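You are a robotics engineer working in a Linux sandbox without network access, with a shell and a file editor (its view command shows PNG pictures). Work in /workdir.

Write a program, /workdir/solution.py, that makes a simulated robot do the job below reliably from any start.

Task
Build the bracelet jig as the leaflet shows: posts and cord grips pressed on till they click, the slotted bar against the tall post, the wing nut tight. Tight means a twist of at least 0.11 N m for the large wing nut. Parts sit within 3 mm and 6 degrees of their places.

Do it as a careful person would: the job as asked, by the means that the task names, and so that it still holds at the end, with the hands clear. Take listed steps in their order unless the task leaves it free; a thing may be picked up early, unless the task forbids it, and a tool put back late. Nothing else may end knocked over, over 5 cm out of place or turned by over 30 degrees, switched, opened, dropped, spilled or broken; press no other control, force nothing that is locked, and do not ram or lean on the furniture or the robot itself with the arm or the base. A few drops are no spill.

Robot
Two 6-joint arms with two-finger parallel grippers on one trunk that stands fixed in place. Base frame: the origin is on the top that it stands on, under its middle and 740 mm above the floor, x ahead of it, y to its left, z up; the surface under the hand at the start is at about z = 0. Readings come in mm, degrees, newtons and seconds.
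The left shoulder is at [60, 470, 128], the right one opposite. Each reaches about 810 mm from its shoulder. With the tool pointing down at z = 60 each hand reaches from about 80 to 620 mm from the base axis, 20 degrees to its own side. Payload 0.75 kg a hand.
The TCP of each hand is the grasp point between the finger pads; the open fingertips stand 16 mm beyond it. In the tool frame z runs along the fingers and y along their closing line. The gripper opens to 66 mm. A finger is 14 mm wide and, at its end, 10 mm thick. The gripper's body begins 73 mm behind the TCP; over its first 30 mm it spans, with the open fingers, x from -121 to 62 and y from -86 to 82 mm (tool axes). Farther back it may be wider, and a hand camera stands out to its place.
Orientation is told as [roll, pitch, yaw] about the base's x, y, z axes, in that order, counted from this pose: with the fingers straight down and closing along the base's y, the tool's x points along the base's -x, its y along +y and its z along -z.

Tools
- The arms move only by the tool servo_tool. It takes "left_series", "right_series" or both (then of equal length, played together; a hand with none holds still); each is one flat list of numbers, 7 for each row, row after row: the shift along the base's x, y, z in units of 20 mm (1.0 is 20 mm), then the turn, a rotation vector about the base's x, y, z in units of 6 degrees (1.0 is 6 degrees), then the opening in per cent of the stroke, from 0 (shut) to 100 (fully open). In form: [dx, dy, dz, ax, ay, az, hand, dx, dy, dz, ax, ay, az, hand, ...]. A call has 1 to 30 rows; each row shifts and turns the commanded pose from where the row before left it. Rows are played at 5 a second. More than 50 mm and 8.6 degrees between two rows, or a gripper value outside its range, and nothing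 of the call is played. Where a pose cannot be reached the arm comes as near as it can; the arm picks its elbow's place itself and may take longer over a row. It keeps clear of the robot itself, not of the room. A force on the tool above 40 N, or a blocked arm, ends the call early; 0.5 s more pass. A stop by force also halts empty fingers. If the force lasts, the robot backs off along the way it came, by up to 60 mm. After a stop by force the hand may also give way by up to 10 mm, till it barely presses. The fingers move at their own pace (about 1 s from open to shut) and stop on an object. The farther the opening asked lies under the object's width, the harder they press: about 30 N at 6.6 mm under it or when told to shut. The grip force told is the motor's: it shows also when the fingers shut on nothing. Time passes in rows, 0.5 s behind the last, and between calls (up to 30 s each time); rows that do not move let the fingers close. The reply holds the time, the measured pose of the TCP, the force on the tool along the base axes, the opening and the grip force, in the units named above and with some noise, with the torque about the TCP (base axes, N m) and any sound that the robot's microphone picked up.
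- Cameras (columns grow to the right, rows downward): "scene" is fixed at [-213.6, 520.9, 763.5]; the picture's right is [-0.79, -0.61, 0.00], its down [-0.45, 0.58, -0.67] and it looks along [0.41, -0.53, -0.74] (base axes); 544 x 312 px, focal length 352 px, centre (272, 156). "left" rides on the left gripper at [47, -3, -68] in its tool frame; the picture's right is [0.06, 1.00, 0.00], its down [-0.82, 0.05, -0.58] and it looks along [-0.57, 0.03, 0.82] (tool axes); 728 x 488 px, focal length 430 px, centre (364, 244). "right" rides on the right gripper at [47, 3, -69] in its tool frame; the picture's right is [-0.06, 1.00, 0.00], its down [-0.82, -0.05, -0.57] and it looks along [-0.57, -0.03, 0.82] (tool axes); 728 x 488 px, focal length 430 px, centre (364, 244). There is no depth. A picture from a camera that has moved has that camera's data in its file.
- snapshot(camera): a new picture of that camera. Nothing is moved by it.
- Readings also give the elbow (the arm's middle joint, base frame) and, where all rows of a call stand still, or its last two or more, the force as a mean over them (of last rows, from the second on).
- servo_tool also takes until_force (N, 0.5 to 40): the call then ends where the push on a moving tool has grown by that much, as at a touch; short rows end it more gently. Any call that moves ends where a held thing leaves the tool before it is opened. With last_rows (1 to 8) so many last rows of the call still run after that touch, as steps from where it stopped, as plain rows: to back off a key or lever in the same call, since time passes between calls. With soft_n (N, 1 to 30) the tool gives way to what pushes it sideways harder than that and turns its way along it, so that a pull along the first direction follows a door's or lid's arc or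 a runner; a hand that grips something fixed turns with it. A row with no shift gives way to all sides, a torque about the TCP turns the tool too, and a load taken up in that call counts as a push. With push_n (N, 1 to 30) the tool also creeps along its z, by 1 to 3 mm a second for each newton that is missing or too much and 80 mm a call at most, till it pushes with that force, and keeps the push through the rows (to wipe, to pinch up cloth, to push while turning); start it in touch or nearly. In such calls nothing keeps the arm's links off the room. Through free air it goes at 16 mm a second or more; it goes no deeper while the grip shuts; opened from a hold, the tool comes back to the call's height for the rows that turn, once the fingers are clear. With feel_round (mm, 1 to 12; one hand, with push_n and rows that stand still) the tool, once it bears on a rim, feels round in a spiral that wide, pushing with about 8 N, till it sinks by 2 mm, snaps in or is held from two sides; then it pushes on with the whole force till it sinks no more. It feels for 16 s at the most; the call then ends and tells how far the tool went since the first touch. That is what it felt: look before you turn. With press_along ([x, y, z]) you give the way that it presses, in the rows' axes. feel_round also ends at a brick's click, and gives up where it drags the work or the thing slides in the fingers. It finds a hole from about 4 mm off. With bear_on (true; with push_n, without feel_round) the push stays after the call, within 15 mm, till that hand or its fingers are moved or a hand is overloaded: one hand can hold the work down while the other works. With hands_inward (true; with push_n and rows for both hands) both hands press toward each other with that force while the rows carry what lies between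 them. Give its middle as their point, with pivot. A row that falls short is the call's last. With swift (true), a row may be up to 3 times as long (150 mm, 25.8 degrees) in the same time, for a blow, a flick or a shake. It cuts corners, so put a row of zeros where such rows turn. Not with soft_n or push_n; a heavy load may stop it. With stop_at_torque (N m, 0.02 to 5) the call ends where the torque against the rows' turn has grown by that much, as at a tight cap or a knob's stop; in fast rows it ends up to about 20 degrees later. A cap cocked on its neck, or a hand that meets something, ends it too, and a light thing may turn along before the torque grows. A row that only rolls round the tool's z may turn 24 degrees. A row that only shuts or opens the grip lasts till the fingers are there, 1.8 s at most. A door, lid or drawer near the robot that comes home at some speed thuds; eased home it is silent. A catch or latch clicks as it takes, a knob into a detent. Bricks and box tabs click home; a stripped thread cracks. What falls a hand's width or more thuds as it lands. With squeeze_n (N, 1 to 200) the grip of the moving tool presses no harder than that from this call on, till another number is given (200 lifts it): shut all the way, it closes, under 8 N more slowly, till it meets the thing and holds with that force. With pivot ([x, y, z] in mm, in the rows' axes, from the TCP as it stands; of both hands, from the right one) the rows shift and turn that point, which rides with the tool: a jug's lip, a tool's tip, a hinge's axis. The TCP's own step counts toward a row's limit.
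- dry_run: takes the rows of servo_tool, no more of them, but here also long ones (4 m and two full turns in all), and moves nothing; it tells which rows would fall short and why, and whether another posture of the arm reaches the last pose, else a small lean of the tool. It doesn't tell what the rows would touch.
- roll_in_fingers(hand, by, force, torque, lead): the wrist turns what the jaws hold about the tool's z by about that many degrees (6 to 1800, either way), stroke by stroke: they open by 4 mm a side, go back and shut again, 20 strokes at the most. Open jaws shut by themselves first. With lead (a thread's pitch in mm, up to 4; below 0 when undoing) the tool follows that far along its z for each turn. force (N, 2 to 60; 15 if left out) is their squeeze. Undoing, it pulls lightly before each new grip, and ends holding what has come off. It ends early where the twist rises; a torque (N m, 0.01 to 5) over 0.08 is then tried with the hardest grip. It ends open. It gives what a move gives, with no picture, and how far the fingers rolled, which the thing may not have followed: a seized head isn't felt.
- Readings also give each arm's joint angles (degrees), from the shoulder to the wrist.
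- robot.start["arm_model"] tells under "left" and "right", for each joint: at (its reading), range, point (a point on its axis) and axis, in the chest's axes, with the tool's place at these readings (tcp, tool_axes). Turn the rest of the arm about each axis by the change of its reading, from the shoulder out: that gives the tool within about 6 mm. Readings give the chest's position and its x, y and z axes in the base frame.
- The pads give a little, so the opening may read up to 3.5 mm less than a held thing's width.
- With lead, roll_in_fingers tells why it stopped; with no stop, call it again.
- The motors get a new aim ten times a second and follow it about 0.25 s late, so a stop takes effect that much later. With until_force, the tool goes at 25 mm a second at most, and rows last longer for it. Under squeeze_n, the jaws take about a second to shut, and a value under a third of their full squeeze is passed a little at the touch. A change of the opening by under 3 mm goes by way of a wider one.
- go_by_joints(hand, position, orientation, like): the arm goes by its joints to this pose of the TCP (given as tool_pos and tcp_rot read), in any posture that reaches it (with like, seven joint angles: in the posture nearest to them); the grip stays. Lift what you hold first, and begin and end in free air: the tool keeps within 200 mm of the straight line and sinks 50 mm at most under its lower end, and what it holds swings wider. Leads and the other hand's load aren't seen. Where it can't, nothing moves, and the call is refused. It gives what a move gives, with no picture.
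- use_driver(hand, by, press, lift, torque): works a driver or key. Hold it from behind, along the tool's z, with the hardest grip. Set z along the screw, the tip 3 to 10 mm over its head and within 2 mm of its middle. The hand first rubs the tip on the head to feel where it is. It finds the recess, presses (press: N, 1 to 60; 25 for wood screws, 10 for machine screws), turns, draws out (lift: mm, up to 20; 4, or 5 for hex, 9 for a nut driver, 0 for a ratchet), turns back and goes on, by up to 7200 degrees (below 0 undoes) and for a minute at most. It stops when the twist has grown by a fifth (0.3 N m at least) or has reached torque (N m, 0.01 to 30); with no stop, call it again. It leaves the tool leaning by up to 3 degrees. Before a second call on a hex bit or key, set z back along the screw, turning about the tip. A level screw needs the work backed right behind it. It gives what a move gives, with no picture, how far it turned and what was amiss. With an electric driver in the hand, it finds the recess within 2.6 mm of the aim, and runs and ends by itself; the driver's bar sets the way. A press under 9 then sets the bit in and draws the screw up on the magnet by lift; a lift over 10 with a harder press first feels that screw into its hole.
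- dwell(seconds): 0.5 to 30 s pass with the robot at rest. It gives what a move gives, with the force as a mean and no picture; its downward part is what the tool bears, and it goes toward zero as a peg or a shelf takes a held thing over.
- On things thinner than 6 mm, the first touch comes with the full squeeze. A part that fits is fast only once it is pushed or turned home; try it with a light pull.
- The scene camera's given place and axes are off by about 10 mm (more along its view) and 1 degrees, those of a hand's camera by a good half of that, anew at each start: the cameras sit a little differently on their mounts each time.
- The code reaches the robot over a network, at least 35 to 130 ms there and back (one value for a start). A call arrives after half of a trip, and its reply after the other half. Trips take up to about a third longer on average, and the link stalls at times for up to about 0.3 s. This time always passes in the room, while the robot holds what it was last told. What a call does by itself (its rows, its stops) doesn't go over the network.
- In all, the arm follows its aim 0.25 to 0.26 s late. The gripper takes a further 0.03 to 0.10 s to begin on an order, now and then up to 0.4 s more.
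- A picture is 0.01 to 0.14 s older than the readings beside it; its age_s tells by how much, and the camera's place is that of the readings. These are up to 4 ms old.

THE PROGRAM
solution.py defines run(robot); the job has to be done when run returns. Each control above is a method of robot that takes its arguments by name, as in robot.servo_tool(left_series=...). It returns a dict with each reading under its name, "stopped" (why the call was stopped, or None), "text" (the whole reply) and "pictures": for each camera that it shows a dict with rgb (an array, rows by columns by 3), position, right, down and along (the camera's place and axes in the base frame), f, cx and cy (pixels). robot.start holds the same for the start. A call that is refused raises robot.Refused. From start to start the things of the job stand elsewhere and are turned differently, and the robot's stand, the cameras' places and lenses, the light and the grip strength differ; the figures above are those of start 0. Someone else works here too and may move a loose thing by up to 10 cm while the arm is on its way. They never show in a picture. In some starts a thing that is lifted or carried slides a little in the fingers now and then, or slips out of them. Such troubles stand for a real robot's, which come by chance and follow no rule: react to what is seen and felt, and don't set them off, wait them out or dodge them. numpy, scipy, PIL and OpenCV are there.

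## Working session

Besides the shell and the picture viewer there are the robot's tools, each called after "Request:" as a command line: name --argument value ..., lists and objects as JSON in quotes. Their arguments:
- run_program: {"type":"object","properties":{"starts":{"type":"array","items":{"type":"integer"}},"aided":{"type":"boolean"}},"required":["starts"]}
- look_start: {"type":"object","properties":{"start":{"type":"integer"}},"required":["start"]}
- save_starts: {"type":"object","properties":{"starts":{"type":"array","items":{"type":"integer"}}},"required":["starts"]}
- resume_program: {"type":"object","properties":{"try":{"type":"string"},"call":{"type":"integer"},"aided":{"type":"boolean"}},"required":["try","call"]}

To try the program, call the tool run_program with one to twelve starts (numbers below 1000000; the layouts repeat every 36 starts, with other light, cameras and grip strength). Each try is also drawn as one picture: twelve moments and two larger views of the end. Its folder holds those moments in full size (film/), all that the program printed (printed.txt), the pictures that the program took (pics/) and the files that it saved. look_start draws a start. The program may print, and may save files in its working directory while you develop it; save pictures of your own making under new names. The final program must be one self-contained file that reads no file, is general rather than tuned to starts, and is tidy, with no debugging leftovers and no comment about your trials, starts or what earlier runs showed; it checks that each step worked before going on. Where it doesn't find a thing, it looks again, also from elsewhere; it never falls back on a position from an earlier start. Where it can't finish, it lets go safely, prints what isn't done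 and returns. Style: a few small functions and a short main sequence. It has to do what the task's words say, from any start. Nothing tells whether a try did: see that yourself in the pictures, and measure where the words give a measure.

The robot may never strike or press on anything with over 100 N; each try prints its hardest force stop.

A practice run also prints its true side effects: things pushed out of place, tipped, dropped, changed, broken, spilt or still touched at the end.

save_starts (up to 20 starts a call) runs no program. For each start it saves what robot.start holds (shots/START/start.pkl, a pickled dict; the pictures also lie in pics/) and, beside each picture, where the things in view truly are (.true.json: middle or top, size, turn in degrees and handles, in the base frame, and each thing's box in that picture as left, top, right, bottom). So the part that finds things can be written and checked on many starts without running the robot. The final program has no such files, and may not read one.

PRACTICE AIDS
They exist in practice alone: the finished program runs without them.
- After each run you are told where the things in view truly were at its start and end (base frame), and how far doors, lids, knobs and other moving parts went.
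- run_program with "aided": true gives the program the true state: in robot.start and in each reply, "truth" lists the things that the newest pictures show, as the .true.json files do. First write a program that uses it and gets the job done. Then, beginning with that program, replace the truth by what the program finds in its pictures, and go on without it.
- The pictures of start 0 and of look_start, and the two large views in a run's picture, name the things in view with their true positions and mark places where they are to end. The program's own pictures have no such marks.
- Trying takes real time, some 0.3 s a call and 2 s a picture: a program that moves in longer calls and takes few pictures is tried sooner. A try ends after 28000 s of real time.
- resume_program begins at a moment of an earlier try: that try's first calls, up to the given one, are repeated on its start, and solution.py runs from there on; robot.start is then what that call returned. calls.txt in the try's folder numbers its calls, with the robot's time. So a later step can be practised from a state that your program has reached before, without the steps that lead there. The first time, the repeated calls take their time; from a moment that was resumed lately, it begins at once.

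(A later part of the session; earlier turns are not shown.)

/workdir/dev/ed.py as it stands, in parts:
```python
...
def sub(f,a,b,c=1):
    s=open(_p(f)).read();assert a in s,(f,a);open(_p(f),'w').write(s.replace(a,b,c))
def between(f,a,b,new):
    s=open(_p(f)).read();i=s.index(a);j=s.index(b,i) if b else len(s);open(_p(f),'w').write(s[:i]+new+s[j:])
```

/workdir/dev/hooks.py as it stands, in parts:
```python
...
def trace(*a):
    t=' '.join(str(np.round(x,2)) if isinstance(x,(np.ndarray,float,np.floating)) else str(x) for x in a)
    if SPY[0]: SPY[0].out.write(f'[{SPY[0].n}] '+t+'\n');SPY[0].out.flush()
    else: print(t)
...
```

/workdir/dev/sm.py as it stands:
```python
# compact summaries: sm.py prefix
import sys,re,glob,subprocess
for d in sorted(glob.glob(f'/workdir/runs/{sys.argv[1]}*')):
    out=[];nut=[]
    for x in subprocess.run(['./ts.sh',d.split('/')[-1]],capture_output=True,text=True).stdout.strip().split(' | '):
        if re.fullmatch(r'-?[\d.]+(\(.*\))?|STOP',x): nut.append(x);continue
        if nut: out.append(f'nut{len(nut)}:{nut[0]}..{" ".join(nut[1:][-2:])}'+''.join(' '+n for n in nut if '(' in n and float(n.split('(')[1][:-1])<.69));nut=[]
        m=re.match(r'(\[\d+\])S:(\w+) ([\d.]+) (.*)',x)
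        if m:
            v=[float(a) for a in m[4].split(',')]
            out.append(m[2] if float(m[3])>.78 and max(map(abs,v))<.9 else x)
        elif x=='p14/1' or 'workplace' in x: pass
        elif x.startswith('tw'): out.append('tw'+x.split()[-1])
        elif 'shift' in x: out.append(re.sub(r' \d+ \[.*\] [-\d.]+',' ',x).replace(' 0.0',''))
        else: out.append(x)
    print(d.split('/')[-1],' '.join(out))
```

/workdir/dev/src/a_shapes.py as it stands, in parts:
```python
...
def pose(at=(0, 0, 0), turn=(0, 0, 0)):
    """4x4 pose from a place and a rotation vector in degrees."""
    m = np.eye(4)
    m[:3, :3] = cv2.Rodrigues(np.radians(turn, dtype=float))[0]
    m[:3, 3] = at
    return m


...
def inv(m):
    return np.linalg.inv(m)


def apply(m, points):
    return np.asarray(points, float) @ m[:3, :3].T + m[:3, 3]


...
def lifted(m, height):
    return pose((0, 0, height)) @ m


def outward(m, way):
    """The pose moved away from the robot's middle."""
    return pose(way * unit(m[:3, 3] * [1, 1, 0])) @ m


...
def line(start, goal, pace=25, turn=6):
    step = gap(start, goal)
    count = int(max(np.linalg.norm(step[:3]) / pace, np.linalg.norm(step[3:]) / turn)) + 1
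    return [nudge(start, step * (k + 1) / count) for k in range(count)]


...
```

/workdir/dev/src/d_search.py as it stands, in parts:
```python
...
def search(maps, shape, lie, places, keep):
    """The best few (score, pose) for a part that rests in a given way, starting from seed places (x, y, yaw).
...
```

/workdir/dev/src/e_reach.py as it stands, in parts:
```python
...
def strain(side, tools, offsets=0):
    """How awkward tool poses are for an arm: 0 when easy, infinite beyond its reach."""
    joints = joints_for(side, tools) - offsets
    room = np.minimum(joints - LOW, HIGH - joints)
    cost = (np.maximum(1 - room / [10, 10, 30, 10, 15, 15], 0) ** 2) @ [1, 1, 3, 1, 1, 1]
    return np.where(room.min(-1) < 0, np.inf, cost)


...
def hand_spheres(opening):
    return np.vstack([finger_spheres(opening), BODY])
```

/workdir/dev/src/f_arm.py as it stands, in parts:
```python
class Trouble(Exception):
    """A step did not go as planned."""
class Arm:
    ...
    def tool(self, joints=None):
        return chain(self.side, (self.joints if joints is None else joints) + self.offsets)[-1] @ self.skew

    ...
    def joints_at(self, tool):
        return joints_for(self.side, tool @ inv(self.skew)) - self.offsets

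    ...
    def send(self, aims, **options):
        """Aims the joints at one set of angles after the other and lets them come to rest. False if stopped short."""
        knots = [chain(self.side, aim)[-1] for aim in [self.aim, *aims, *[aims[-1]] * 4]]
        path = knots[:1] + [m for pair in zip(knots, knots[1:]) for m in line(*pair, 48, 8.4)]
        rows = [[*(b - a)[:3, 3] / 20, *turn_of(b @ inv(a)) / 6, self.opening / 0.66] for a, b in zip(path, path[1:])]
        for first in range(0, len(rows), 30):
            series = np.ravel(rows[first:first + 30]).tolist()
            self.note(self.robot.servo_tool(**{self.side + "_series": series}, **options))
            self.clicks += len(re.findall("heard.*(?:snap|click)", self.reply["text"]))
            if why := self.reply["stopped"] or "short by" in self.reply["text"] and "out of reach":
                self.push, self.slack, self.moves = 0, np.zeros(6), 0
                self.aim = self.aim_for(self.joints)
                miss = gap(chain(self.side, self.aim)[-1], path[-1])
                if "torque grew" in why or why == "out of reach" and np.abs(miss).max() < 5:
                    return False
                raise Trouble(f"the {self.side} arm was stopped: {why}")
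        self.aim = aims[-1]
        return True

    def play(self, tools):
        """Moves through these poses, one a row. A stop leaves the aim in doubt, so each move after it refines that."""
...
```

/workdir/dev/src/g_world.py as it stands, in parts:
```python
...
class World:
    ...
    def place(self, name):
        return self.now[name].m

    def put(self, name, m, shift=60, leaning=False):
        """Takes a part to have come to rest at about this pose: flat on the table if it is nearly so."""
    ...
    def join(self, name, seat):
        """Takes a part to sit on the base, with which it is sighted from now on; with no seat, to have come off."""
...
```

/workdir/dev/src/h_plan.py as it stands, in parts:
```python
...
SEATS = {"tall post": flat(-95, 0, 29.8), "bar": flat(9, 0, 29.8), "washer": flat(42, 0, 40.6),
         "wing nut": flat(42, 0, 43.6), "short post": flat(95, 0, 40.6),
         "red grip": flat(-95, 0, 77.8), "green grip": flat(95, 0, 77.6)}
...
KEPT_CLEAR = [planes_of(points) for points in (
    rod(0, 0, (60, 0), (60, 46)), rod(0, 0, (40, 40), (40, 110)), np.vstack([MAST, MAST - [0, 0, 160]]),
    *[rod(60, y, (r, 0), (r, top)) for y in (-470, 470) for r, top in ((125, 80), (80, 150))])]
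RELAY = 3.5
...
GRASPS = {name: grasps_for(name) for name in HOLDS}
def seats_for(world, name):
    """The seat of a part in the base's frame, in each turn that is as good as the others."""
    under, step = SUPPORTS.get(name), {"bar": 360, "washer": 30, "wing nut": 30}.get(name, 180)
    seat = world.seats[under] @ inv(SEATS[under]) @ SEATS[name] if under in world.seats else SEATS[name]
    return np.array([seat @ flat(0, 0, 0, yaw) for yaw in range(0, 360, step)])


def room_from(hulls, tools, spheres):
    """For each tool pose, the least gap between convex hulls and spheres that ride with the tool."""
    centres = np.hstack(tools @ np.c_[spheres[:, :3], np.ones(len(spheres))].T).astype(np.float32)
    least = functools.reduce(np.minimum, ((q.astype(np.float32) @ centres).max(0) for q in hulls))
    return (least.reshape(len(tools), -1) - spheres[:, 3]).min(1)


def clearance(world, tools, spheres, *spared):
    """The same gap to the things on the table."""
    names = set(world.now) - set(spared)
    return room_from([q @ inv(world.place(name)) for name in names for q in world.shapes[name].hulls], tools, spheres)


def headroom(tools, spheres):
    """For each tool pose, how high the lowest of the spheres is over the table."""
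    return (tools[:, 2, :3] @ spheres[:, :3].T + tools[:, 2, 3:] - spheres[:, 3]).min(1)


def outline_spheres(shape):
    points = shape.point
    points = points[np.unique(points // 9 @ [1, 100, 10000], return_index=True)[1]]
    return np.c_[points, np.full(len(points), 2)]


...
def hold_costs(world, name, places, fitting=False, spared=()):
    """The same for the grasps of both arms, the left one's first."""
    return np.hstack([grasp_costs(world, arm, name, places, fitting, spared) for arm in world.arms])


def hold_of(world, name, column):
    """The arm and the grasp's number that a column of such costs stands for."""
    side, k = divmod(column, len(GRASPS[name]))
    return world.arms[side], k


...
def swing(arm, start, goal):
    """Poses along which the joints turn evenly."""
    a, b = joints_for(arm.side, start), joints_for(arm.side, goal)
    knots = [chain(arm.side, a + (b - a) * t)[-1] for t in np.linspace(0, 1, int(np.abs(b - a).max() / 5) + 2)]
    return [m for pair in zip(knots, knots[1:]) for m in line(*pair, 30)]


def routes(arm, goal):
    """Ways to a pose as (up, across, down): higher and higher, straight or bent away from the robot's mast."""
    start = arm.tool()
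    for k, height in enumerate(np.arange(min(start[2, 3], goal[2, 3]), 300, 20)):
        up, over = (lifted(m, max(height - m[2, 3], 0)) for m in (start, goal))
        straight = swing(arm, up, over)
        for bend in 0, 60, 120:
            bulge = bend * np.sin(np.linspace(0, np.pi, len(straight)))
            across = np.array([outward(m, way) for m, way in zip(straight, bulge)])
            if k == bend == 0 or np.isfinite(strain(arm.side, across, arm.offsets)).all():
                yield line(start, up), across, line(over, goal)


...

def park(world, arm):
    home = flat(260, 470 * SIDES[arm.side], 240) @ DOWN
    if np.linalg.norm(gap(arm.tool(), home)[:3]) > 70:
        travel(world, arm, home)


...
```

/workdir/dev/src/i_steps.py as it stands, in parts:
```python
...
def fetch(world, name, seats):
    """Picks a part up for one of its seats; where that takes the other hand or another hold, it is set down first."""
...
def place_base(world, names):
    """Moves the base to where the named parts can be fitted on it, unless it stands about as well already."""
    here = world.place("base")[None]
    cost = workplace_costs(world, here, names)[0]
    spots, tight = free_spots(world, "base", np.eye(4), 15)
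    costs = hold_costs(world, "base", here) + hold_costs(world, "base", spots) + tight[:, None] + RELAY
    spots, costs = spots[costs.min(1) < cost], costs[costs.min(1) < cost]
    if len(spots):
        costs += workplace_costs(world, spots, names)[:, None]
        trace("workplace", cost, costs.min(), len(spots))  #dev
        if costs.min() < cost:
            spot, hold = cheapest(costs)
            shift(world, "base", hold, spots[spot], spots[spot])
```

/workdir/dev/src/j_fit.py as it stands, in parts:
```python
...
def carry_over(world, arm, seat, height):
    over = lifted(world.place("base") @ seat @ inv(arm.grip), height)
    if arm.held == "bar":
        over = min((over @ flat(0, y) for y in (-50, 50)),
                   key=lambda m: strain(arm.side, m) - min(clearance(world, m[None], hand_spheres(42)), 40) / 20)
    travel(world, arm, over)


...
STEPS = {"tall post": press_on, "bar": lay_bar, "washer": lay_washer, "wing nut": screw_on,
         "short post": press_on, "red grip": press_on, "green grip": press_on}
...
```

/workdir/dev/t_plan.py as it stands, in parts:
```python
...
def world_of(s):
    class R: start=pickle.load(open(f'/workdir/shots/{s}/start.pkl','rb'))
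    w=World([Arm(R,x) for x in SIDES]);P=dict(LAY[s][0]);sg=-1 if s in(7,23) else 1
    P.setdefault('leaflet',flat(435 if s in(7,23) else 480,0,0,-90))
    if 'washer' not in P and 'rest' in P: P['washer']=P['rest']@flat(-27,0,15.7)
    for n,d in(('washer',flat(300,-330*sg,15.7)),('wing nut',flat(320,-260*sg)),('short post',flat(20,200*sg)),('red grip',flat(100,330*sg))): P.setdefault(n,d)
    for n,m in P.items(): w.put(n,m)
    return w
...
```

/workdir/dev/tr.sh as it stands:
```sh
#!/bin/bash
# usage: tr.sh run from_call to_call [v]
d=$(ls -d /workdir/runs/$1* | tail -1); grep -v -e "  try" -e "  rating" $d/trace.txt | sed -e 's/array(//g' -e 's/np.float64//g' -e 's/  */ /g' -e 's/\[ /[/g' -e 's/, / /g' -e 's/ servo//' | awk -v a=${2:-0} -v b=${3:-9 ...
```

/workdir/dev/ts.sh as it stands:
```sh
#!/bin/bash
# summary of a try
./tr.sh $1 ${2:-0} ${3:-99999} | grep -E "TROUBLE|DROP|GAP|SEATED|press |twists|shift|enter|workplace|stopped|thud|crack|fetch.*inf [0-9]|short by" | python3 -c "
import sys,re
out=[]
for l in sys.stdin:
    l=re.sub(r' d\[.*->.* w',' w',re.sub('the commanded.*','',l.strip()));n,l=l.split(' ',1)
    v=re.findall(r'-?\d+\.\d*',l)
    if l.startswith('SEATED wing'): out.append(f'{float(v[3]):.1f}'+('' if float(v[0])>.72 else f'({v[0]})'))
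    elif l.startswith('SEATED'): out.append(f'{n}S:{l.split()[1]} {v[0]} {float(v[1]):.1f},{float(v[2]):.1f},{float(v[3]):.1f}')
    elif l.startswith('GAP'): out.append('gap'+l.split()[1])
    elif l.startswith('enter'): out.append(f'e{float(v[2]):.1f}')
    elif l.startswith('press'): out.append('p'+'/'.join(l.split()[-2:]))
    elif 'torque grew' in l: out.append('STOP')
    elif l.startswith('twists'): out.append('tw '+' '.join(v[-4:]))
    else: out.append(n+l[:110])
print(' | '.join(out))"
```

```bash
cd /workdir/dev; python3 sm.py 066; W=220 ./tr.sh 066_start208 26 175 | grep -v -e "travel.*240" | head -70
```

```text
066_start199 [28]shift base  e7.9 tall gap0 bar e5.4 washer e4.6 nut5:4.8..3.2 2.4 gap0 bar nut11:3.6..STOP 1.3 tw0.29 e6.8 short e2.6 red e1.4 green
066_start200 [28]shift base  e6.5 [80]S:tall 0.77 -0.2,1.2,0.9 gap3 [109]S:bar 0.92 3.1,-0.2,-0.5 gap0 bar e7.0 washer [146]TROUBLE the wing nut is not where it was e5.0 nut5:5.1..3.3 2.6 gap0 bar nut10:2.3..STOP -0.8 tw0.11 nut3:-0.7..STOP -0.4 tw0.3 e12.4 e12.4 e2.6 short e2.5 red e5.4 green
066_start206 [29]shift base  e7.2 tall gap0 bar e8.2 washer e5.8 nut7:5.8..2.8 2.3 gap0 bar nut8:2.1..STOP -0.5 tw0.13 nut3:-0.1..STOP 0.0 tw0.29 [386]shift short post  e8.4 short e2.8 red e5.6 [506]S:green 0.96 0.2,0.7,-0.9
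066_start207 [28]shift base  e4.1 tall #90l n30 w0.0 stopped in row 8 (left hand): the held thing left the tool;  [90]TROUBLE the left arm was stopped: stopped in row 8 (left hand): the held thing left the tool;  [126]S:bar 0.77 -0.0,-0.0,-10.3 #163l n6 w0.0 stopped in row 6 (left hand): the held thing left the tool;  [163]TROUBLE the left arm was stopped: stopped in row 6 (left hand): the held thing left the tool;  [199]S:bar 0.77 0.0,-0.0,-10.3 gap0 bar e7.3 washer e5.7 nut7:5.1..2.4 2.3 gap0 bar nut10:2.5..STOP 0.8 tw0.17 nut1:-0.1.. tw0.21 e6.3 short e5.2 red e3.4 green
066_start208 [28]shift base  [31]TROUBLE the base is not where it was [63]shift base  #77r n18 w0.0 stopped in row 10 (right hand): the held thing left the tool;  [77]TROUBLE the right arm was stopped: stopped in row 10 (right hand): the held thing left the tool;  [163]TROUBLE not found: base
066_start210 [28]shift base  e4.4 tall gap0 bar e7.6 washer e5.0 nut7:5.0..2.8 2.0 gap0 bar nut10:1.3..STOP -0.4 tw0.29 e7.7 short e1.8 red e5.1 green
066_start211 [28]shift base  e6.1 tall [96]TROUBLE the base is not where it was gap0 bar e7.9 washer [214]shift wing nut  e5.2 nut9:5.5..4.0 2.2 gap0 bar nut7:1.6..STOP -0.2 tw0.28 e3.3 short e5.1 red e3.7 green
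[28] fingers right 0.99 [4.7 1.96 -0.8 0.31 -0.69 -0.13]
[28] found bar [242.64 43.69 -0. -151.98 0.02] 0.97
[28] found base [93.06 0.86 0.04 -89.97 0.03] 0.87
[28] found rest [225.34 -142.26 -0.01 85.47 0.02] 0.96
[28] found red grip [122.96 276.78 -0.01 30.23 0.01] 0.94
[28] found green grip [28.92 -226.21 -0.01 30.06 0. ] 0.97
[28] found tall post [2.28 -141.81 -0. 90.02 0.03] 0.87
[28] found short post [51.43 147.89 -0. -9.72 0.04] 0.87
[28] found washer [227.12 -114.97 15.7 113.87 0. ] 0.93
[28] leaflet 504.94 73.34 -83.18
[28] found wing nut [293.22 -222.12 0. -17.71 0. ] 0.86
[28] CHECKPOINT [-1. 0.8 -1. 3. -0.4 1.6 -0.1 -0. -0.1 0.3 -0.4 0.1] [0.2 0.1 -0.1 -0.7 -1. -0.6 -0.1 -0.1 -0. -0.3 -0.5 -0. ]
[28] workplace inf 29.97 246
[28] shift base 55 [110. -150. 0.] -75.0 0.0
[28] option base right 25 42 160.0 160.01
[28] travel right [93.67 -47.32 91.57] 18
[31] look base ([0.56 0.66]) [-23.93 33.22 0.59 0.44 -0.29 -0.84]))
[31] truth ruledjigba:[124,69,27]y-91t0z[0,54]
[31] TROUBLE the base is not where it was
[31] CHECKPOINT [-1. 0.8 -1.1 3. -0.4 1.6 -0.1 -0. -0.1 0.3 -0.4 0.1] [0.2 -0. 0.1 -0.6 -1.1 -0.6 -0.1 -0.1 -0. -0.2 -0.5 -0. ]
[63] found base [127.6 68.9 0. -90.66 0. ] 0.95
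[63] CHECKPOINT [-1.1 0.8 -1. 3.1 -0.4 1.6 -0.1 -0. -0.1 0.3 -0.4 0.1] [0.2 0.1 -0.1 -0.6 -1. -0.6 -0.1 -0.3 -0.1 -0.3 -0.4 -0. ]
[63] workplace inf 17.97 271
[63] shift base 36 [110. -150. 0.] -75.0 0.0
[63] option base right 6 42 170.0 170.0
[63] travel right [127.49 58.83 94.38] 18
[66] look base ([0.94 0.69]) [0.2  -0.45 0.84 0.04 -0.17 0.08]))
[66] truth ruledjigba:[124,69,27]y-91t0z[0,54]
[68] look base ([0.94 0.71]) [-0.29 -0.13 0.18 -0.06 -0.16 0.06]))
[68] truth ruledjigba:[124,69,27]y-91t0z[0,54]
[74] grip 41.2 [1.43 1.14 -0.66 0.18 0.64 0.25]
[76] held base [0.89 0.89 0.89] [0.28 -0.08 0.08 -0.08 -0.16 -0.18]
[76] look None None
[76] truth ruledjigba:[123,68,50]y-91t0z[23,76]
[76] travel right [110. -150.12 55.7 ] 18
 #77 r n18 d[-16.8 -221.3 -17.8] -> [119.9 -45.1 92.7] [0.9 -8.4 97.5] F[-0.7 -7.5 -1.0] Tz0.04 w0.0 stopped in row 10 (right hand): the held thing left the tool; the commanded pose is now the measured one
[77] TROUBLE the right arm was stopped: stopped in row 10 (right hand): the held thing left the tool; the commanded pose is now the measured one
[77] CHECKPOINT [-1.1 0.8 -1. 3.1 -0.4 1.6 -0.1 -0. -0.1 0.3 -0.4 0.1] [0.1 0.2 -0.1 -0.5 -1.1 -0.6 0.1 -0.1 -0. -0.2 -0.5 -0. ]
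[109] found base False 0.69
[109] found short post False 0.56
[136] found base False 0.7
[136] found short post False 0.7
[163] found base False 0.71
[163] found short post [52.1 147.39 0. -9.75 0.01] 0.82
[163] TROUBLE not found: base
[163] CHECKPOINT [-1.1 0.8 -1. 3.1 -0.4 1.6 -0.1 -0. -0.1 0.3 -0.4 0.1] [0.2 0.1 -0.1 -0.6 -1. -0.6 0. -0.3 -0.1 -0.3 -0.5 -0. ]
```

View /workdir/runs/066_start208/film.png

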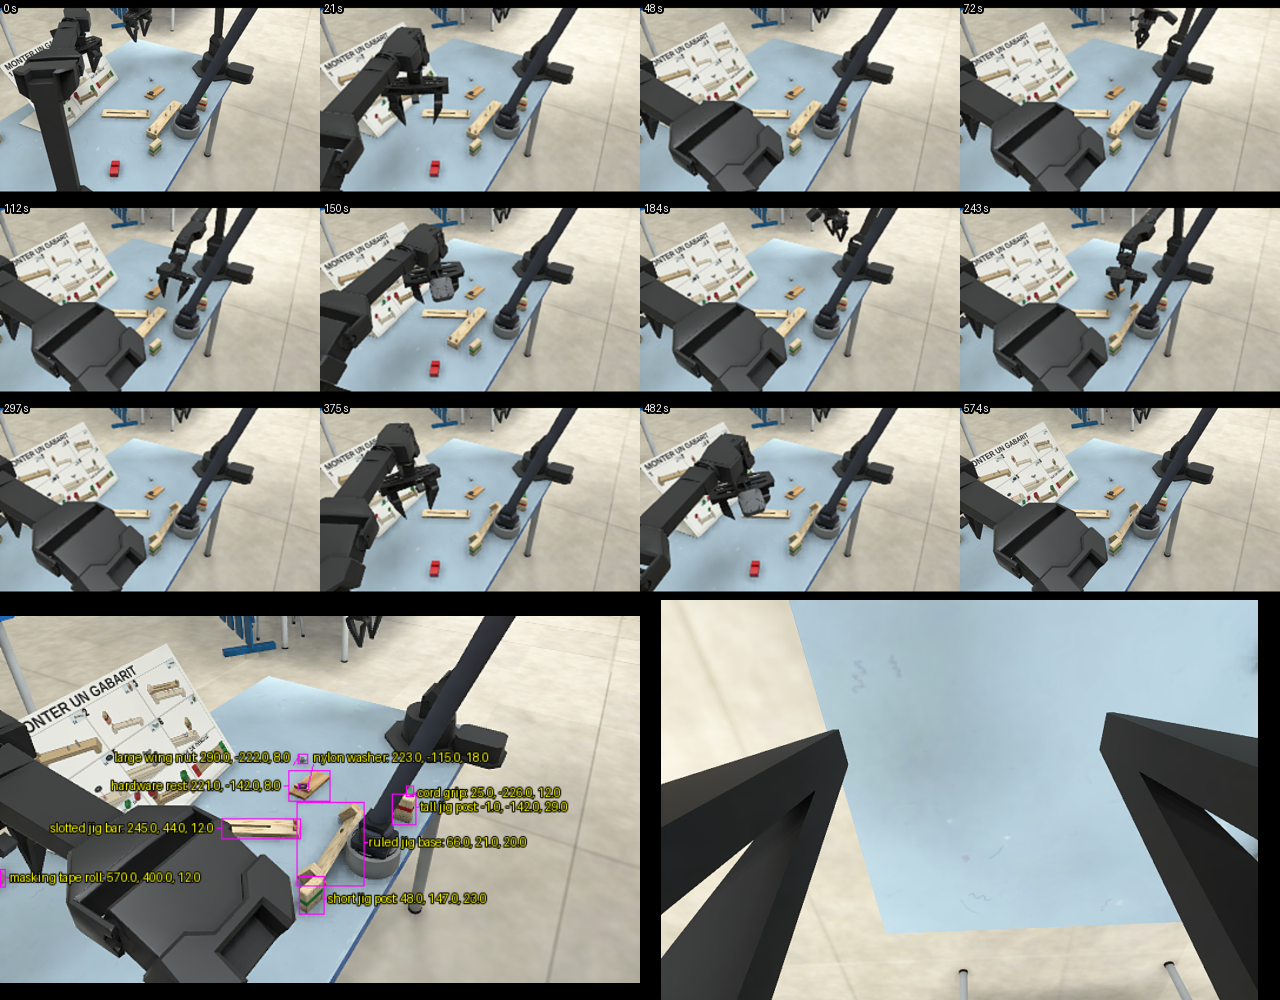

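```bash
cd /workdir/runs; for d in *; do [ -f $d/trace.txt ] || continue; python3 - "$d" <<'E'
import sys,re
d=sys.argv[1];L=open(d+'/trace.txt').read().splitlines();cur=None;out=[]
for i,l in enumerate(L):
    m=re.search(r'option (base|bar|washer|wing nut|tall post|short post|red grip|green grip)',l)
    if m: cur=m[1]
    if l.lstrip().startswith('#') and 'held thing left' in l:
        z=re.search(r'-> \[([^\]]*)\]',l)
        out.append(f"{cur}@{z[1] if z else ''}")
    elif 'TROUBLE' in l and ('slipped' in l or 'slid in' in l): out.append(cur+':'+l.split('TROUBLE')[1][-14:])
if out: print(d,out)
E
done; ls | wc -l; cat /workdir/dev/src/b_parts.py
```

```text
041_start10 ['bar@132.6, 125.8, 138.5']
045_start11 ['bar@210.5, -48.2, 46.2']
045_start29 ['wing nut@207.3, -58.0, 26.6']
048_start11 ['tall post@133.0, -26.5, 128.5']
053_start137 ['base@125.0, -121.9, 78.7']
055_start173 ['wing nut@220.6, -63.4, 57.3']
057_start173 ['wing nut:in the fingers']
063_start145 ['base:in the fingers']
064_start183 ['base@160.7, -3.8, 74.8']
065_start192 ['bar@235.6, 126.9, 137.8', 'bar@236.3, 119.6, 140.6']
066_start207 ['bar@241.0, 145.1, 137.6', 'bar@242.8, 128.3, 42.5']
066_start208 ['base@119.9, -45.1, 92.7']
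98


def dowels(x, y, z):
    return [(BEECH, rod(x, side * y, (4.1, z - 1), (4.1, z + 10), (2.6, z + 12))) for side in (-1, 1)]


def pin(x, top):
    return STEEL, rod(x, 0, (2.85, 29), (2.85, top - 1), (2.05, top))


def post(height, band, pitch):
    block = np.vstack([box((-9, 9), (-21, 21), (0, height - 2.1)), box((-7.7, 7.7), (-19.7, 19.7), [height])])
    holes = [(STEEL, rod(0, side * pitch, (4.2, -0.1), (4.2, 1))) for side in (-1, 1)]
    return Shape((WOOD, block), (band, box((-9.15, 9.15), (-21.15, 21.15), (height - 29.1, height - 19.1))), *holes)


def cord_grip(colour):
    profile = (0.7, 14.4), (24.5, 14.4), (24.5, 17.5), (14.5, 23.3), (10.5, 24.3), (4, 24.3)
    hump = np.array([(x, y, z) for x in (-12.2, 12.2) for y, z in profile])
    return Shape((colour, box((-12.2, 12.2), (-24.5, 24.5), (0, 14.4))), (colour, hump), (colour, hump * [1, -1, 1]))


def wing_nut():
    profile = (4, 1.5), (7.4, 1.5), (16.4, 10.7), (16.2, 13.8), (14, 16), (11.5, 16.3), (4, 8.8)
    wing = np.array([(x, y, z) for y in (-1.3, 1.3) for x, z in profile])
    return Shape((STEEL, rod(0, 0, (6.8, 0), (5.3, 9.5))), (STEEL, wing), (STEEL, wing * [-1, 1, 1]),
                 (STEEL, rod(0, 0, (3.25, 9), (3.25, 9.55))), step=1.0)


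@functools.cache
def fingers(opening):
    finger = np.vstack([box((-1.2, 8.8), (0, 1.4), [16]), box((-28.4, 22), (7.5, 34), [-56])]) + [0, opening / 2, 0]
    return Shape((FINGER, finger), (FINGER, finger * [1, -1, 1]), step=3.0)


SHAPES = {
    "base": Shape((WOOD, box((-104, 104), (-20.9, 20.9), (19.2, 29.8))),
                  *[(WOOD, box((end * 86, end * 104), (-20.9, 20.9), (0, 19.2))) for end in (-1, 1)],
                  *dowels(-95, 12.45, 29.8), pin(4, 40), pin(42, 53.7)),
    "tall post": post(58, RED_BAND, 12.45),
    "bar": Shape(*[(WOOD, box((-95, 95), (side * 3.45, side * 20.9), (0.5, 10.8))) for side in (-1, 1)],
                 *[(WOOD, box(end, (-3.45, 3.45), (0.5, 10.8))) for end in ((-95, -79.6), (36.7, 95))],
                 *dowels(86, 9, 10.8)),
    "washer": Shape((DARK, rod(0, 0, (11, 0), (11, 3))), (HOLE, rod(0, 0, (3.4, 2), (3.4, 3.05)))),
    "wing nut": wing_nut(),
    "short post": post(47, GREEN_BAND, 9),
    "red grip": cord_grip(RED),
    "green grip": cord_grip(GREEN),
    "rest": Shape((BEECH, box((-50, 50), (-22, 22), (0, 7)))),
    "leaflet": Shape((WOOD, np.vstack([box((-210, 210), (-96, 96), [0]), box((-210, 210), (38, 44), [265])])), step=10),
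    "robot": Shape((DARK, rod(0, 0, (44, 0), (44, 40))), (DARK, rod(0, 0, (34, 40), (34, 110))),
                   (DARK, np.vstack([rod(0, 0, (26, 110)), rod(-150, 0, (30, 570))])),
                   *[(DARK, rod(60, y, (r, 0), (r, top))) for y in (-470, 470) for r, top in ((108, 18), (76, 150))],
                   step=20),
}
for each in ("base", "bar", "rest", "leaflet", "robot"):
    SHAPES[each].hulls = list(SHAPES[each].planes)
SHAPES["leaflet"].hulls = [SHAPES["leaflet"].planes[0] - [0, 0, 0, 8]]
SHAPES["rest"].hulls += [planes_of(box((end * 21, end * 33), (-20, 20), (0, 15.7))) for end in (-1, 1)]


def resting(name, turn, spin=0):
    """The pose in which a part, spun about its own axis and then turned, rests with its middle over the origin."""
    m = pose(turn=turn) @ flat(0, 0, 0, spin)
    points = apply(m, SHAPES[name].point)
    return pose(-np.r_[points.mean(0)[:2], points[:, 2].min()]) @ m


TIPPED = (0, 90, 0), (90, 0, 0), (180, 0, 0)
LIES = {name: [np.eye(4)] + [resting(name, turn) for turn in TIPPED]
        for name in ("tall post", "short post", "red grip", "green grip")}
LIES |= {name: [np.eye(4), resting(name, (90, 0, 0)), resting(name, (-90, 0, 0))] for name in ("base", "bar")}
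LIES |= {"rest": [np.eye(4)], "washer": [flat(0, 0, height) for height in (15.7, 0, 7)],
         "wing nut": [np.eye(4)] + [resting("wing nut", (101, 0, 0), spin) for spin in (-11, 11)]}
```

```bash
cd /workdir/dev; cp -r src old/src_0005; cat t_plan.py; cat ed.py; sed -n 1,95p src/a_shapes.py
```

```text
exec(open('/workdir/dev/lay.py').read().split("if __name__")[0])
trace=lambda *a:None
def world_of(s):
    class R: start=pickle.load(open(f'/workdir/shots/{s}/start.pkl','rb'))
    w=World([Arm(R,x) for x in SIDES]);P=dict(LAY[s][0]);sg=-1 if s in(7,23) else 1
    P.setdefault('leaflet',flat(435 if s in(7,23) else 480,0,0,-90))
    if 'washer' not in P and 'rest' in P: P['washer']=P['rest']@flat(-27,0,15.7)
    for n,d in(('washer',flat(300,-330*sg,15.7)),('wing nut',flat(320,-260*sg)),('short post',flat(20,200*sg)),('red grip',flat(100,330*sg))): P.setdefault(n,d)
    for n,m in P.items(): w.put(n,m)
    return w
def g(world,name,hold,m):
    arm,k=hold_of(world,name,hold);G=GRASPS[name][k]
    r=room_from(KEPT_CLEAR,(m@G.tool)[None],np.vstack([finger_spheres(G.width+6),hand_spheres(min(G.width+16,66)),HOVERING]))[0]
    return f'{arm.side[0]}{G.width:.0f}/{180-tilt_of(G.tool):.0f}'+(f'!{r:.0f}' if r<6 else '')
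if __name__=='__main__':
  for s in map(int,sys.argv[1:]):
    w=world_of(s);t0=time.time();out=[]
    def shift(world,name,hold,release,place):
        out.append(f'MV {name[:3]} {g(world,name,hold,world.place(name))}({place[0,3]:.0f},{place[1,3]:.0f},{yaw_of(place):.0f})');world.put(name,place)
    def pick(world,name,hold): out.append(g(world,name,hold,world.place(name)))
    def trace(*a):
        if a[0]=='workplace': out.append(f'wp {a[1]:.1f}>{a[2]:.1f};')
        if a[0]=='fetch': out.append(f'{a[1][:2]}:{a[2]:.0f}')
    place_base(w,list(STEPS));t1=time.time()-t0
    for n in STEPS:
        try: fetch(w,n,seats_for(w,n))
        except Trouble as e: out.append('FAIL')
        w.now.pop(n);w.join(n,SEATS[n])
    print(s,*out,f'{time.time()-t0:.0f}s',flush=True)
import os,glob
def _p(f): return '/workdir/dev/'+f if os.path.exists('/workdir/dev/'+f) else glob.glob('/workdir/dev/src/'+f+'*')[0]
def sub(f,a,b,c=1):
    s=open(_p(f)).read();assert a in s,(f,a);open(_p(f),'w').write(s.replace(a,b,c))
def between(f,a,b,new):
    s=open(_p(f)).read();i=s.index(a);j=s.index(b,i) if b else len(s);open(_p(f),'w').write(s[:i]+new+s[j:])
"""Builds the bracelet jig.

The hand cameras find the parts by fitting models of them to the pictures, which also shows how far the arms' readings
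are off. Each part is then fetched, lined up over its seat, fitted and looked at. After a mishap the hands are freed,
the table is looked over again and the job is taken up where it stands.
"""
import collections
import functools
import itertools
import re

import cv2
import numpy as np
from scipy.linalg import block_diag
from scipy.optimize import differential_evolution
from scipy.spatial import ConvexHull
from scipy.spatial.transform import Rotation

TABLE, WOOD, BEECH, RED, GREEN, RED_BAND, GREEN_BAND, DARK, STEEL, FINGER, HOLE = range(11)


# Poses

def pose(at=(0, 0, 0), turn=(0, 0, 0)):
    """4x4 pose from a place and a rotation vector in degrees."""
    m = np.eye(4)
    m[:3, :3] = cv2.Rodrigues(np.radians(turn, dtype=float))[0]
    m[:3, 3] = at
    return m


def flat(x, y, z=0, yaw=0):
    return pose((x, y, z), (0, 0, yaw))


def inv(m):
    return np.linalg.inv(m)


def apply(m, points):
    return np.asarray(points, float) @ m[:3, :3].T + m[:3, 3]


def turn_of(m):
    return Rotation.from_matrix(m[:3, :3]).as_rotvec(degrees=True)


def yaw_of(m):
    return np.degrees(np.arctan2(m[1, 0] - m[0, 1], m[0, 0] + m[1, 1]))


def tilt_of(m):
    return np.degrees(np.arccos(np.clip(m[..., 2, 2], -1, 1)))


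def spun(m, yaw):
    """The pose turned about the upright through its own origin."""
    return flat(*m[:3, 3], yaw) @ pose(-m[:3, 3]) @ m


def lifted(m, height):
    return pose((0, 0, height)) @ m


def outward(m, way):
    """The pose moved away from the robot's middle."""
    return pose(way * unit(m[:3, 3] * [1, 1, 0])) @ m


def drawn_back(tool, way):
    return tool @ pose((0, 0, -way))


def nudge(m, x):
    return m @ pose(x[:3], x[3:])


def gap(a, b):
    """Shift (mm) and turn (degrees) from pose a to pose b, in a's axes."""
    d = inv(a) @ b
    return np.r_[d[:3, 3], turn_of(d)]


def line(start, goal, pace=25, turn=6):
    step = gap(start, goal)
    count = int(max(np.linalg.norm(step[:3]) / pace, np.linalg.norm(step[3:]) / turn)) + 1
    return [nudge(start, step * (k + 1) / count) for k in range(count)]


def carried(m):
    """Maps a small nudge in the frame m to the same motion told in m's parent frame."""
    r = m[:3, :3]
    return np.block([[r, np.radians(np.cross(m[:3, 3], r.T).T)], [0 * r, r]])
```

```bash
cd /workdir/dev; cat hooks.py x_drop.py x_gap.py
```

```text
import pickle,os,time,json
class Spy:
    def __init__(s,r):
        s.r=r;s.start=r.start;s.Refused=r.Refused;s.log=[];s.out=open('trace.txt','w');s.truth=r.start.get('truth');s.n=0
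    def __getattr__(s,name):
        def call(**k):
            rep=getattr(s.r,name)(**k);s.n+=1
            s.log.append((name,k,{**rep,'pictures':{c:{a:b for a,b in p.items() if a!='rgb'} for c,p in rep.get('pictures',{}).items()}}))
            if name=='snapshot': s.truth=rep.get('truth')
            else:
                ex=[x for x in rep['text'].split('\n') if not x.startswith(('left_','right_','chest','time','left joints','right joints','stops so','truth'))]
                sd='left' if 'left_series' in k or k.get('hand')=='left' else 'right'
                if name!='dry_run':
                    ser=np.reshape(k.get(sd+'_series',[0]*7),(-1,7))
                    s.out.write(f"   #{s.n} {name[:5]} {sd[0]} n{len(ser)} d{(ser[:,:3].sum(0)*20).round(1)} {({a:b for a,b in k.items() if 'series' not in a}) or ''} -> {rep[sd+'_tool_pos']} {rep[sd+'_tcp_rot']} F{rep[sd+'_contact_force']} Tz{rep[sd+'_torque'][2]} w{rep[sd+'_grip_width']} {' | '.join(ex)}\n");s.out.flush()
            return rep
        return call
    def save(s): pickle.dump(s.log,open('calls.pkl','wb'))
SPY=[None]
def trace(*a):
    t=' '.join(str(np.round(x,2)) if isinstance(x,(np.ndarray,float,np.floating)) else str(x) for x in a)
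    if SPY[0]: SPY[0].out.write(f'[{SPY[0].n}] '+t+'\n');SPY[0].out.flush()
    else: print(t)
np.set_printoptions(precision=2,suppress=True,linewidth=200)
def overlay(view,bodies,sc=2,crop=True,others=()):
    im=cv2.resize(view.rgb.astype('uint8'),None,fx=sc,fy=sc,interpolation=cv2.INTER_CUBIC);allp=[np.zeros((0,2))]
    for k,(s,m) in enumerate(bodies):
        i,uv,step,sides=visible_edges(view,s,m,[b for j,b in enumerate(bodies) if j!=k]+list(others))
        for a,d in zip(uv,step):
            p,q=((a-d*.25+.5)*sc-.5)*16,((a+d*.25+.5)*sc-.5)*16
            cv2.line(im,tuple(p.astype(int).tolist()),tuple(q.astype(int).tolist()),[(255,0,255),(0,80,255),(0,255,255),(255,255,0)][k%4],1,cv2.LINE_AA,4)
        allp.append(uv)
    if crop and len(np.vstack(allp)):
        allp=np.vstack(allp)*sc;lo=np.maximum(allp.min(0)-25,0).astype(int);hi=(allp.max(0)+25).astype(int);im=im[lo[1]:hi[1],lo[0]:hi[0]]
    return im
def shot(world,view,name,seen):
    if not SPY[0]: return
    a=view.arm;B=[(world.shapes[name],seen.m if seen else inv(view.camera())@world.place(name))] if name in world.now else []
    if a.held and a.held!=name: B.append((world.shapes[a.held],a.hand_eye@a.grip))
    cv2.imwrite(f'o{SPY[0].n:03d}.jpg',overlay(view,B,1,False,[(view.fingers,a.hand_eye)])[...,::-1],[cv2.IMWRITE_JPEG_QUALITY,92])
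    if SPY[0].truth: trace('   truth',' '.join(f"{t['name'][:12]}:{t['centre']}y{t['yaw']}t{t['tilt']}z{t['foot_top_z']}".replace('.0','').replace(' ','') for t in SPY[0].truth if any(k and (k.split()[-1] if 'post' not in k else k.split()[0]) in t['name'] for k in (name,a.held)) ))
def _st(o): return {k:v for k,v in o.__dict__.items() if k not in('robot','reply')}
def keep(world,arm,name):
    if SPY[0]: checkpoint(world,dict(side=arm.side,name=name,pic=sum(c[0]=='snapshot' for c in SPY[0].log),truth=SPY[0].truth))
def checkpoint(world,look=None):
    if not SPY[0]: return
    d=dict(arms=[_st(a) for a in world.arms],
      stays=[{**s.__dict__,'sightings':[[world.arms.index(x[0]),*x[1:]] for x in s.sightings]} for s in world.stays],now={k:world.stays.index(v) for k,v in world.now.items()},
      rest={k:v for k,v in world.__dict__.items() if k not in('shapes','arms','stays','now','last')},n=SPY[0].n,time=max(a.reply['time'] for a in world.arms))
    if look: return pickle.dump({**d,**look},open(f'lk{SPY[0].n:03d}.pkl','wb'))
    pickle.dump(d,open(f'ck{SPY[0].n:03d}.pkl','wb'));trace('CHECKPOINT',*[np.r_[a.offsets,gap(np.eye(4),a.skew)].round(1) for a in world.arms])
def restore(robot,f):
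    d=pickle.load(open(f,'rb'));arms=[]
    for s in d['arms']:
        a=Arm.__new__(Arm);a.slack=np.zeros(6);a.push=0;a.moves=5;a.held_width=0;a.__dict__.update(s);a.robot=robot;a.reply=robot and robot.start;arms.append(a)
    w=World.__new__(World);w.__dict__.update(d['rest']);w.arms=arms;w.shapes=dict(SHAPES);w.stays=[]
    w.join('base',np.eye(4));w.__dict__.setdefault('clicked',set());w.__dict__.setdefault('lost',set());w.__dict__.setdefault('handled',{k[0] for k in w.tried})
    for s in d['stays']:
        t=Stay.__new__(Stay);t.__dict__.update(s);t.sightings=[[arms[x[0]],*x[1:]] for x in s['sightings']];w.stays.append(t)
    w.now={k:w.stays[i] for k,i in d['now'].items()}
    if robot and robot is SPY[0]: robot.n=d['n']
    return w

_travel,_DROPPED=travel,set()
DROP=['tall post','bar','washer','wing nut','short post','red grip','green grip']
def travel(world,arm,goal):
    if arm.held in DROP and arm.held not in world.__dict__.setdefault('dropped',set()) and tilt_of(arm.origin)<20:
        world.dropped.add(arm.held);rng=np.random.default_rng(int(abs(arm.joints).sum()*1000))
        def play(tools):
            del arm.play
            arm.play(tools[:max(2,int(len(tools)*rng.uniform(.1,.75)))]);trace('DROP',arm.held,arm.tool()[:3,3]);arm.set_fingers(arm.width+14);arm.set_fingers(0)
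            raise Trouble('test drop of '+arm.held)
        arm.play=play
    _travel(world,arm,goal)

_push_bar,_N=push_bar,[0]
def push_bar(world):
    _N[0]+=1
    if _N[0]<3:
        arm, hold = approach(world, "bar");look(world,arm,'base');take_hold(world,arm,hold)
        arm.slide(lifted(arm.tool(), 2), pace=2);arm.slide(pose(5 * world.place("base")[:3, 0]) @ arm.tool(), pace=2);arm.dip(2);let_go(arm)
    _push_bar(world)
```

```bash
cd /workdir/dev; cat > t_carry.py <<'E'
# offline: how high and over what the parts are carried
exec(open('/workdir/dev/t_plan.py').read().split("if __name__=='__main__'")[0])
if os.environ.get('NEW'): exec(open(os.environ['NEW']).read())
STAT=collections.defaultdict(list)
def rows_of(arm,tools):
    return np.array(tools)
def measure(world,arm,tools):
    tools=np.array(tools);sp=outline_spheres(world.shapes[arm.held]);parts=tools@arm.grip
    low=headroom(parts,sp)+2
    flatd=np.array([lifted(m,3-h) for m,h in zip(parts,low)])
    over=clearance(world,flatd,sp,*(['base'] if arm.held!='base' else []))<3
    allsp=np.vstack([hand_spheres(arm.width),np.c_[apply(arm.grip,sp[:,:3]),sp[:,3]]])
    fine=np.array([m for a,b in zip(tools,tools[1:]) for m in line(a,b,8,2)])
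    r=clearance(world,fine,allsp)
    STAT[arm.held].append((low.mean(),low.max(),over.mean(),len(tools),r.min(),min(r[0],r[-1]),room_from(KEPT_CLEAR,fine,hand_spheres(arm.width)).min()))
def grab(world,name,hold):
    arm,k=hold_of(world,name,hold);G=GRASPS[name][k]
    arm.joints=arm.joints_at(lifted(world.place(name)@G.tool,25));arm.held=name;arm.grip=inv(G.tool);arm.width=G.width;arm.opening=0
    world.now.pop(name);arm.play=lambda tools:measure(world,arm,tools);return arm
def pick(world,name,hold): return grab(world,name,hold)
def shift(world,name,hold,release,place):
    arm=grab(world,name,hold);travel(world,arm,lifted(release@inv(arm.grip),25));arm.held=None;world.put(name,place)
t0=time.time()
for s in map(int,sys.argv[1:]):
    w=world_of(s);place_base(w,list(STEPS))
    for n in STEPS:
        try:
            arm,seat=fetch(w,n,seats_for(w,n));carry_over(w,arm,seat,{'bar':48}.get(n,36));arm.held=None
        except Trouble as e: print(s,n,e)
        w.now.pop(n,None);w.join(n,SEATS[n])
print('part n meanlow maxlow over rows | minroom, worst loss vs ends, keptclear',time.time()-t0)
for n,v in STAT.items():
    v=np.array(v);print(n,len(v),v[:,:4].mean(0).round(2),v[:,4].min().round(1),(np.minimum(v[:,4],18)-np.minimum(v[:,5],18)).min().round(1),v[:,6].min().round(1))
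E
head -20 lay.py; cat > new_travel.py <<'E'
from scipy.ndimage import minimum_filter1d
def tracks(arm, goal):
    """Ways across to a pose: higher and higher, straight or bent away from the robot's mast."""
    start = arm.tool()
    for k, height in enumerate(np.arange(min(start[2, 3], goal[2, 3]), 300, 20)):
        straight = swing(arm, *(lifted(m, max(height - m[2, 3], 0)) for m in (start, goal)))
        for bend in 0, 60, 120:
            bulge = bend * np.sin(np.linspace(0, np.pi, len(straight)))
            track = np.array([outward(m, way) for m, way in zip(straight, bulge)])
            if k == bend == 0 or np.isfinite(strain(arm.side, track, arm.offsets)).all():
                yield track


def room_along(world, tools, spheres):
    return np.minimum(np.minimum(clearance(world, tools, spheres), headroom(tools, spheres)), 18)


def lowered(world, arm, track, spheres):
    """The same way as low as there is room for it, so that what slips from the fingers does not fall far."""
    free, depths = np.ones(len(track), bool), np.zeros(len(track))
    for depth in range(10, 150, 10):
        tools = pose((0, 0, -depth)) @ track
        free &= (room_along(world, tools, spheres) > 15) & np.isfinite(strain(arm.side, tools, arm.offsets))
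        free &= room_from(KEPT_CLEAR, tools, hand_spheres(arm.width)) > 6
        depths[free] = depth
    return np.array([lifted(m, -depth) for m, depth in zip(track, minimum_filter1d(depths, 3))])


def travel(world, arm, goal):
    """Goes up, over and down to a pose, no higher than it takes to clear everything."""
    spheres, ways = hand_spheres(max(arm.width, arm.opening)), []
    if arm.held:
        outline = outline_spheres(world.shapes[arm.held])
        spheres = np.vstack([spheres, np.c_[apply(arm.grip, outline[:, :3]), outline[:, 3]]])
    for track in tracks(arm, goal):
        ways.append((room_along(world, track, spheres).min(), track))
        if sum(room == 18 for room, _ in ways) > NB * bool(arm.held):
            break
    most = max(room for room, _ in ways)
    trace("travel", arm.side, goal[:3, 3], most)  #dev
    if most < 3:
        raise Trouble(f"the {arm.side} arm has no free way")
    ways = [track for room, track in ways if room > most - 0.5][:NB+1]
    if arm.held:
        ways = sorted((lowered(world, arm, track, spheres) for track in ways), key=lambda track: track[:, 2, 3].mean())
    knots = [arm.tool(), *ways[0], goal]
    arm.play([m for pair in zip(knots, knots[1:]) for m in line(*pair, 30)])
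NB=int(os.environ.get('NB',0))
E
L="0 2 4 6 8 10 12 14 16 18 20 27 28 30"; (python3 t_carry.py $L > o1.txt 2>&1 &  NEW=new_travel.py python3 t_carry.py $L > o2.txt 2>&1; wait); cat o1.txt o2.txt; NB=3 NEW=new_travel.py python3 t_carry.py $L
```

```text
exec(open('/workdir/dev/dv.py').read())
LAY={}
for s in range(36):
    T={}
    for f in glob.glob(f'/workdir/shots/{s}/pics/*.true.json'):
        for t in json.load(open(f))['things']: T[t['name']+str(t['centre'])]=t
    P=truth_poses(T.values(),s);lf=[t for t in T.values() if 'leaflet' in t['name']]
    st=pickle.load(open(f'/workdir/shots/{s}/start.pkl','rb'))
    LAY[s]=(P,lf,st['left_tool_pos'],st['right_tool_pos'])
if __name__=='__main__':
  for s,(P,lf,l,r) in LAY.items():
    print(s,' '.join(f"{n[:2]}{'' if n[:2]!='ba' else n[2]}:{P[n][0,3]:.0f},{P[n][1,3]:.0f},{yaw_of(P[n]):.0f}" if n in P else n[:2]+':-' for n in ['base','tall post','bar','washer','wing nut','short post','red grip','green grip']),'L',lf and (lf[0]['centre'][:2],lf[0]['yaw']))
part n meanlow maxlow over rows | minroom, worst loss vs ends, keptclear 110.69721674919128
base 12 [51.17 56.19  0.16 19.42] 9.4 0.0 4.5
tall post 14 [64.02 78.45  0.09 25.86] 5.0 -13.0 -0.9
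bar 14 [117.49 130.25   0.19  36.86] 5.9 0.0 26.2
washer 15 [65.34 75.11  0.38 21.8 ] 17.4 -0.6 37.6
wing nut 18 [68.49 89.86  0.06 31.78] 8.2 -3.8 20.5
short post 15 [74.92 86.57  0.07 39.33] 17.7 -0.3 13.4
red grip 14 [ 84.35 113.81   0.    21.36] 12.0 -2.2 8.1
green grip 15 [ 84.83 108.9    0.09  27.07] 16.6 -1.4 11.8
part n meanlow maxlow over rows | minroom, worst loss vs ends, keptclear 117.15822434425354
base 12 [32.44 43.42  0.17 17.58] 15.2 -2.8 13.2
tall post 14 [48.46 74.76  0.1  26.14] 4.7 -9.3 -1.2
bar 14 [ 71.3  109.02   0.2   32.93] 5.9 0.0 22.8
washer 15 [53.34 74.34  0.33 21.4 ] 15.1 -2.9 25.8
wing nut 18 [48.51 88.06  0.06 30.22] 5.0 -3.8 20.5
short post 15 [49.89 82.77  0.07 38.8 ] 14.1 -3.9 13.4
red grip 14 [ 61.1  113.81   0.    23.29] 14.8 -3.2 8.0
green grip 15 [ 58.79 108.78   0.1   27.6 ] 15.1 -2.9 11.5
part n meanlow maxlow over rows | minroom, worst loss vs ends, keptclear 105.17917394638062
base 12 [30.65 42.57  0.14 17.42] 11.4 -6.6 13.2
tall post 14 [46.74 74.77  0.14 26.43] 4.7 -9.3 -1.2
bar 14 [ 58.99 107.75   0.25  33.29] 5.9 0.0 22.8
washer 15 [51.87 74.74  0.35 22.27] 15.0 -3.0 27.3
wing nut 18 [45.72 88.23  0.06 30.56] 5.0 -3.8 20.5
short post 15 [48.5  83.71  0.06 39.13] 14.1 -3.9 14.5
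red grip 14 [ 57.28 113.81   0.    24.86] 14.8 -3.2 8.0
green grip 15 [ 56.46 109.16   0.13  28.87] 13.7 -4.3 11.5
```

```bash
cd /workdir/dev; python3 - <<'E'
from ed import *
sub('a_','from scipy.optimize','from scipy.ndimage import minimum_filter1d\nfrom scipy.optimize')
between('h_','def routes(arm, goal):','def park(','''def tracks(arm, goal):
    """Ways across to a pose: higher and higher, straight or bent away from the robot's mast."""
    start = arm.tool()
    for k, height in enumerate(np.arange(min(start[2, 3], goal[2, 3]), 300, 20)):
        straight = swing(arm, *(lifted(m, max(height - m[2, 3], 0)) for m in (start, goal)))
        for bend in 0, 60, 120:
            bulge = bend * np.sin(np.linspace(0, np.pi, len(straight)))
            track = np.array([outward(m, way) for m, way in zip(straight, bulge)])
            if k == bend == 0 or np.isfinite(strain(arm.side, track, arm.offsets)).all():
                yield track


def room_along(world, arm, tools):
    """For each tool pose, how much room the hand and what it holds have, up to 18 mm."""
    spheres = hand_spheres(max(arm.width, arm.opening))
    if arm.held:
        outline = outline_spheres(world.shapes[arm.held])
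        spheres = np.vstack([spheres, np.c_[apply(arm.grip, outline[:, :3]), outline[:, 3]]])
    return np.minimum(np.minimum(clearance(world, tools, spheres), headroom(tools, spheres)), 18)


def lowered(world, arm, track):
    """The same way, as low as there is room for it, so that what slips from the fingers does not fall far."""
    free, depths = np.ones(len(track), bool), np.zeros(len(track))
    for depth in range(10, 150, 10):
        tools = lifted(track, -depth)
        free &= (room_along(world, arm, tools) > 15) & np.isfinite(strain(arm.side, tools, arm.offsets))
        free &= room_from(KEPT_CLEAR, tools, hand_spheres(arm.width)) > 6
        depths[free] = depth
    return [lifted(m, -depth) for m, depth in zip(track, minimum_filter1d(depths, 3))]


def travel(world, arm, goal):
    """Goes up, over and down to a pose, no higher than it takes to clear everything."""
    most, best = -np.inf, None
    for track in tracks(arm, goal):
        room = room_along(world, arm, track).min()
        if room > most + 0.5:
            most, best = room, track
        if room == 18:
            break
    trace("travel", arm.side, goal[:3, 3], most)  #dev
    if most < 3:
        raise Trouble(f"the {arm.side} arm has no free way")
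    arm.play(through([arm.tool(), *(lowered(world, arm, best) if arm.held else best), goal], 30))


''')
sub('h_','''    return [m for pair in zip(knots, knots[1:]) for m in line(*pair, 30)]''','''    return through(knots, 30)''')
sub('a_','''def carried(m):''','''def through(knots, *limits):
    """Poses along straight lines from one knot to the next."""
    return [m for pair in zip(knots, knots[1:]) for m in line(*pair, *limits)]


def carried(m):''')
sub('f_','''knots[:1] + [m for pair in zip(knots, knots[1:]) for m in line(*pair, 48, 8.4)]''','''knots[:1] + through(knots, 48, 8.4)''')
sub('i_','''    costs = hold_costs(world, "base", here) + hold_costs(world, "base", spots) + tight[:, None] + RELAY
''','''    bother = 20 if "bar" in world.seats and "wing nut" in names else RELAY
    costs = hold_costs(world, "base", here) + hold_costs(world, "base", spots) + tight[:, None] + bother
''')
sub('i_','''unless it stands about as well already."""''','''unless it stands about as well already.

    With the bar lying loose on it, it has to stand much worse for that.
    """''')
E
grep -n "def swing" -A8 src/h_plan.py; W=200 ./tr.sh 063_start145 0 999 | grep -n -A14 "option base" | tail -32
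```

```text
171:def swing(arm, start, goal):
172-    """Poses along which the joints turn evenly."""
173-    a, b = joints_for(arm.side, start), joints_for(arm.side, goal)
174-    knots = [chain(arm.side, a + (b - a) * t)[-1] for t in np.linspace(0, 1, int(np.abs(b - a).max() / 5) + 2)]
175-    return through(knots, 30)
176-
177-
178-def tracks(arm, goal):
179-    """Ways across to a pose: higher and higher, straight or bent away from the robot's mast."""
313:[432] option base left 22 42 180.0 179.98
314-[432] travel right [260. -470. 240.] 18
315-[435] travel left [169.02 -54.08 95. ] 18
316-[438] look base ([0.9  0.71]) [-0.2  -0.8  -0.15 0.31 0.78 0.38]))
317-[438] truth ruledjigba:[197,-49,27]y-173t0z[0,54]
318-[440] look base ([0.88 0.72]) [0.12 -0.63 -0.05 -0.26 0.25 0.12]))
319-[440] truth ruledjigba:[197,-49,27]y-173t0z[0,54]
320-[442] grip 41.3 [0.78 -0.23 0.39 0.02 -0.04 -0.19]
321-[444] held base [0.13 0.16 0.61] [1.71 -0.12 -21.78 0.28 1.69 1.1 ]
322-[444] look None None
323-[444] truth ruledjigba:[197,-47,27]y-170t0z[0,54]
324-[444] TROUBLE the base slid in the fingers
325-[444] CHECKPOINT [-0.7 0.2 -0.7 1.1 -0.3 0.5 0. -0. -0. 0.2 -0.5 0. ] [0.6 0.2 -0.3 -2.9 1.3 -0.1 -0.2 0.1 -0.1 -0.2 -0.5 -0. ]
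326-[445] travel left [172.67 -52.59 82.06] 18
327-[460] travel left [200. 65. 240.] 18
```

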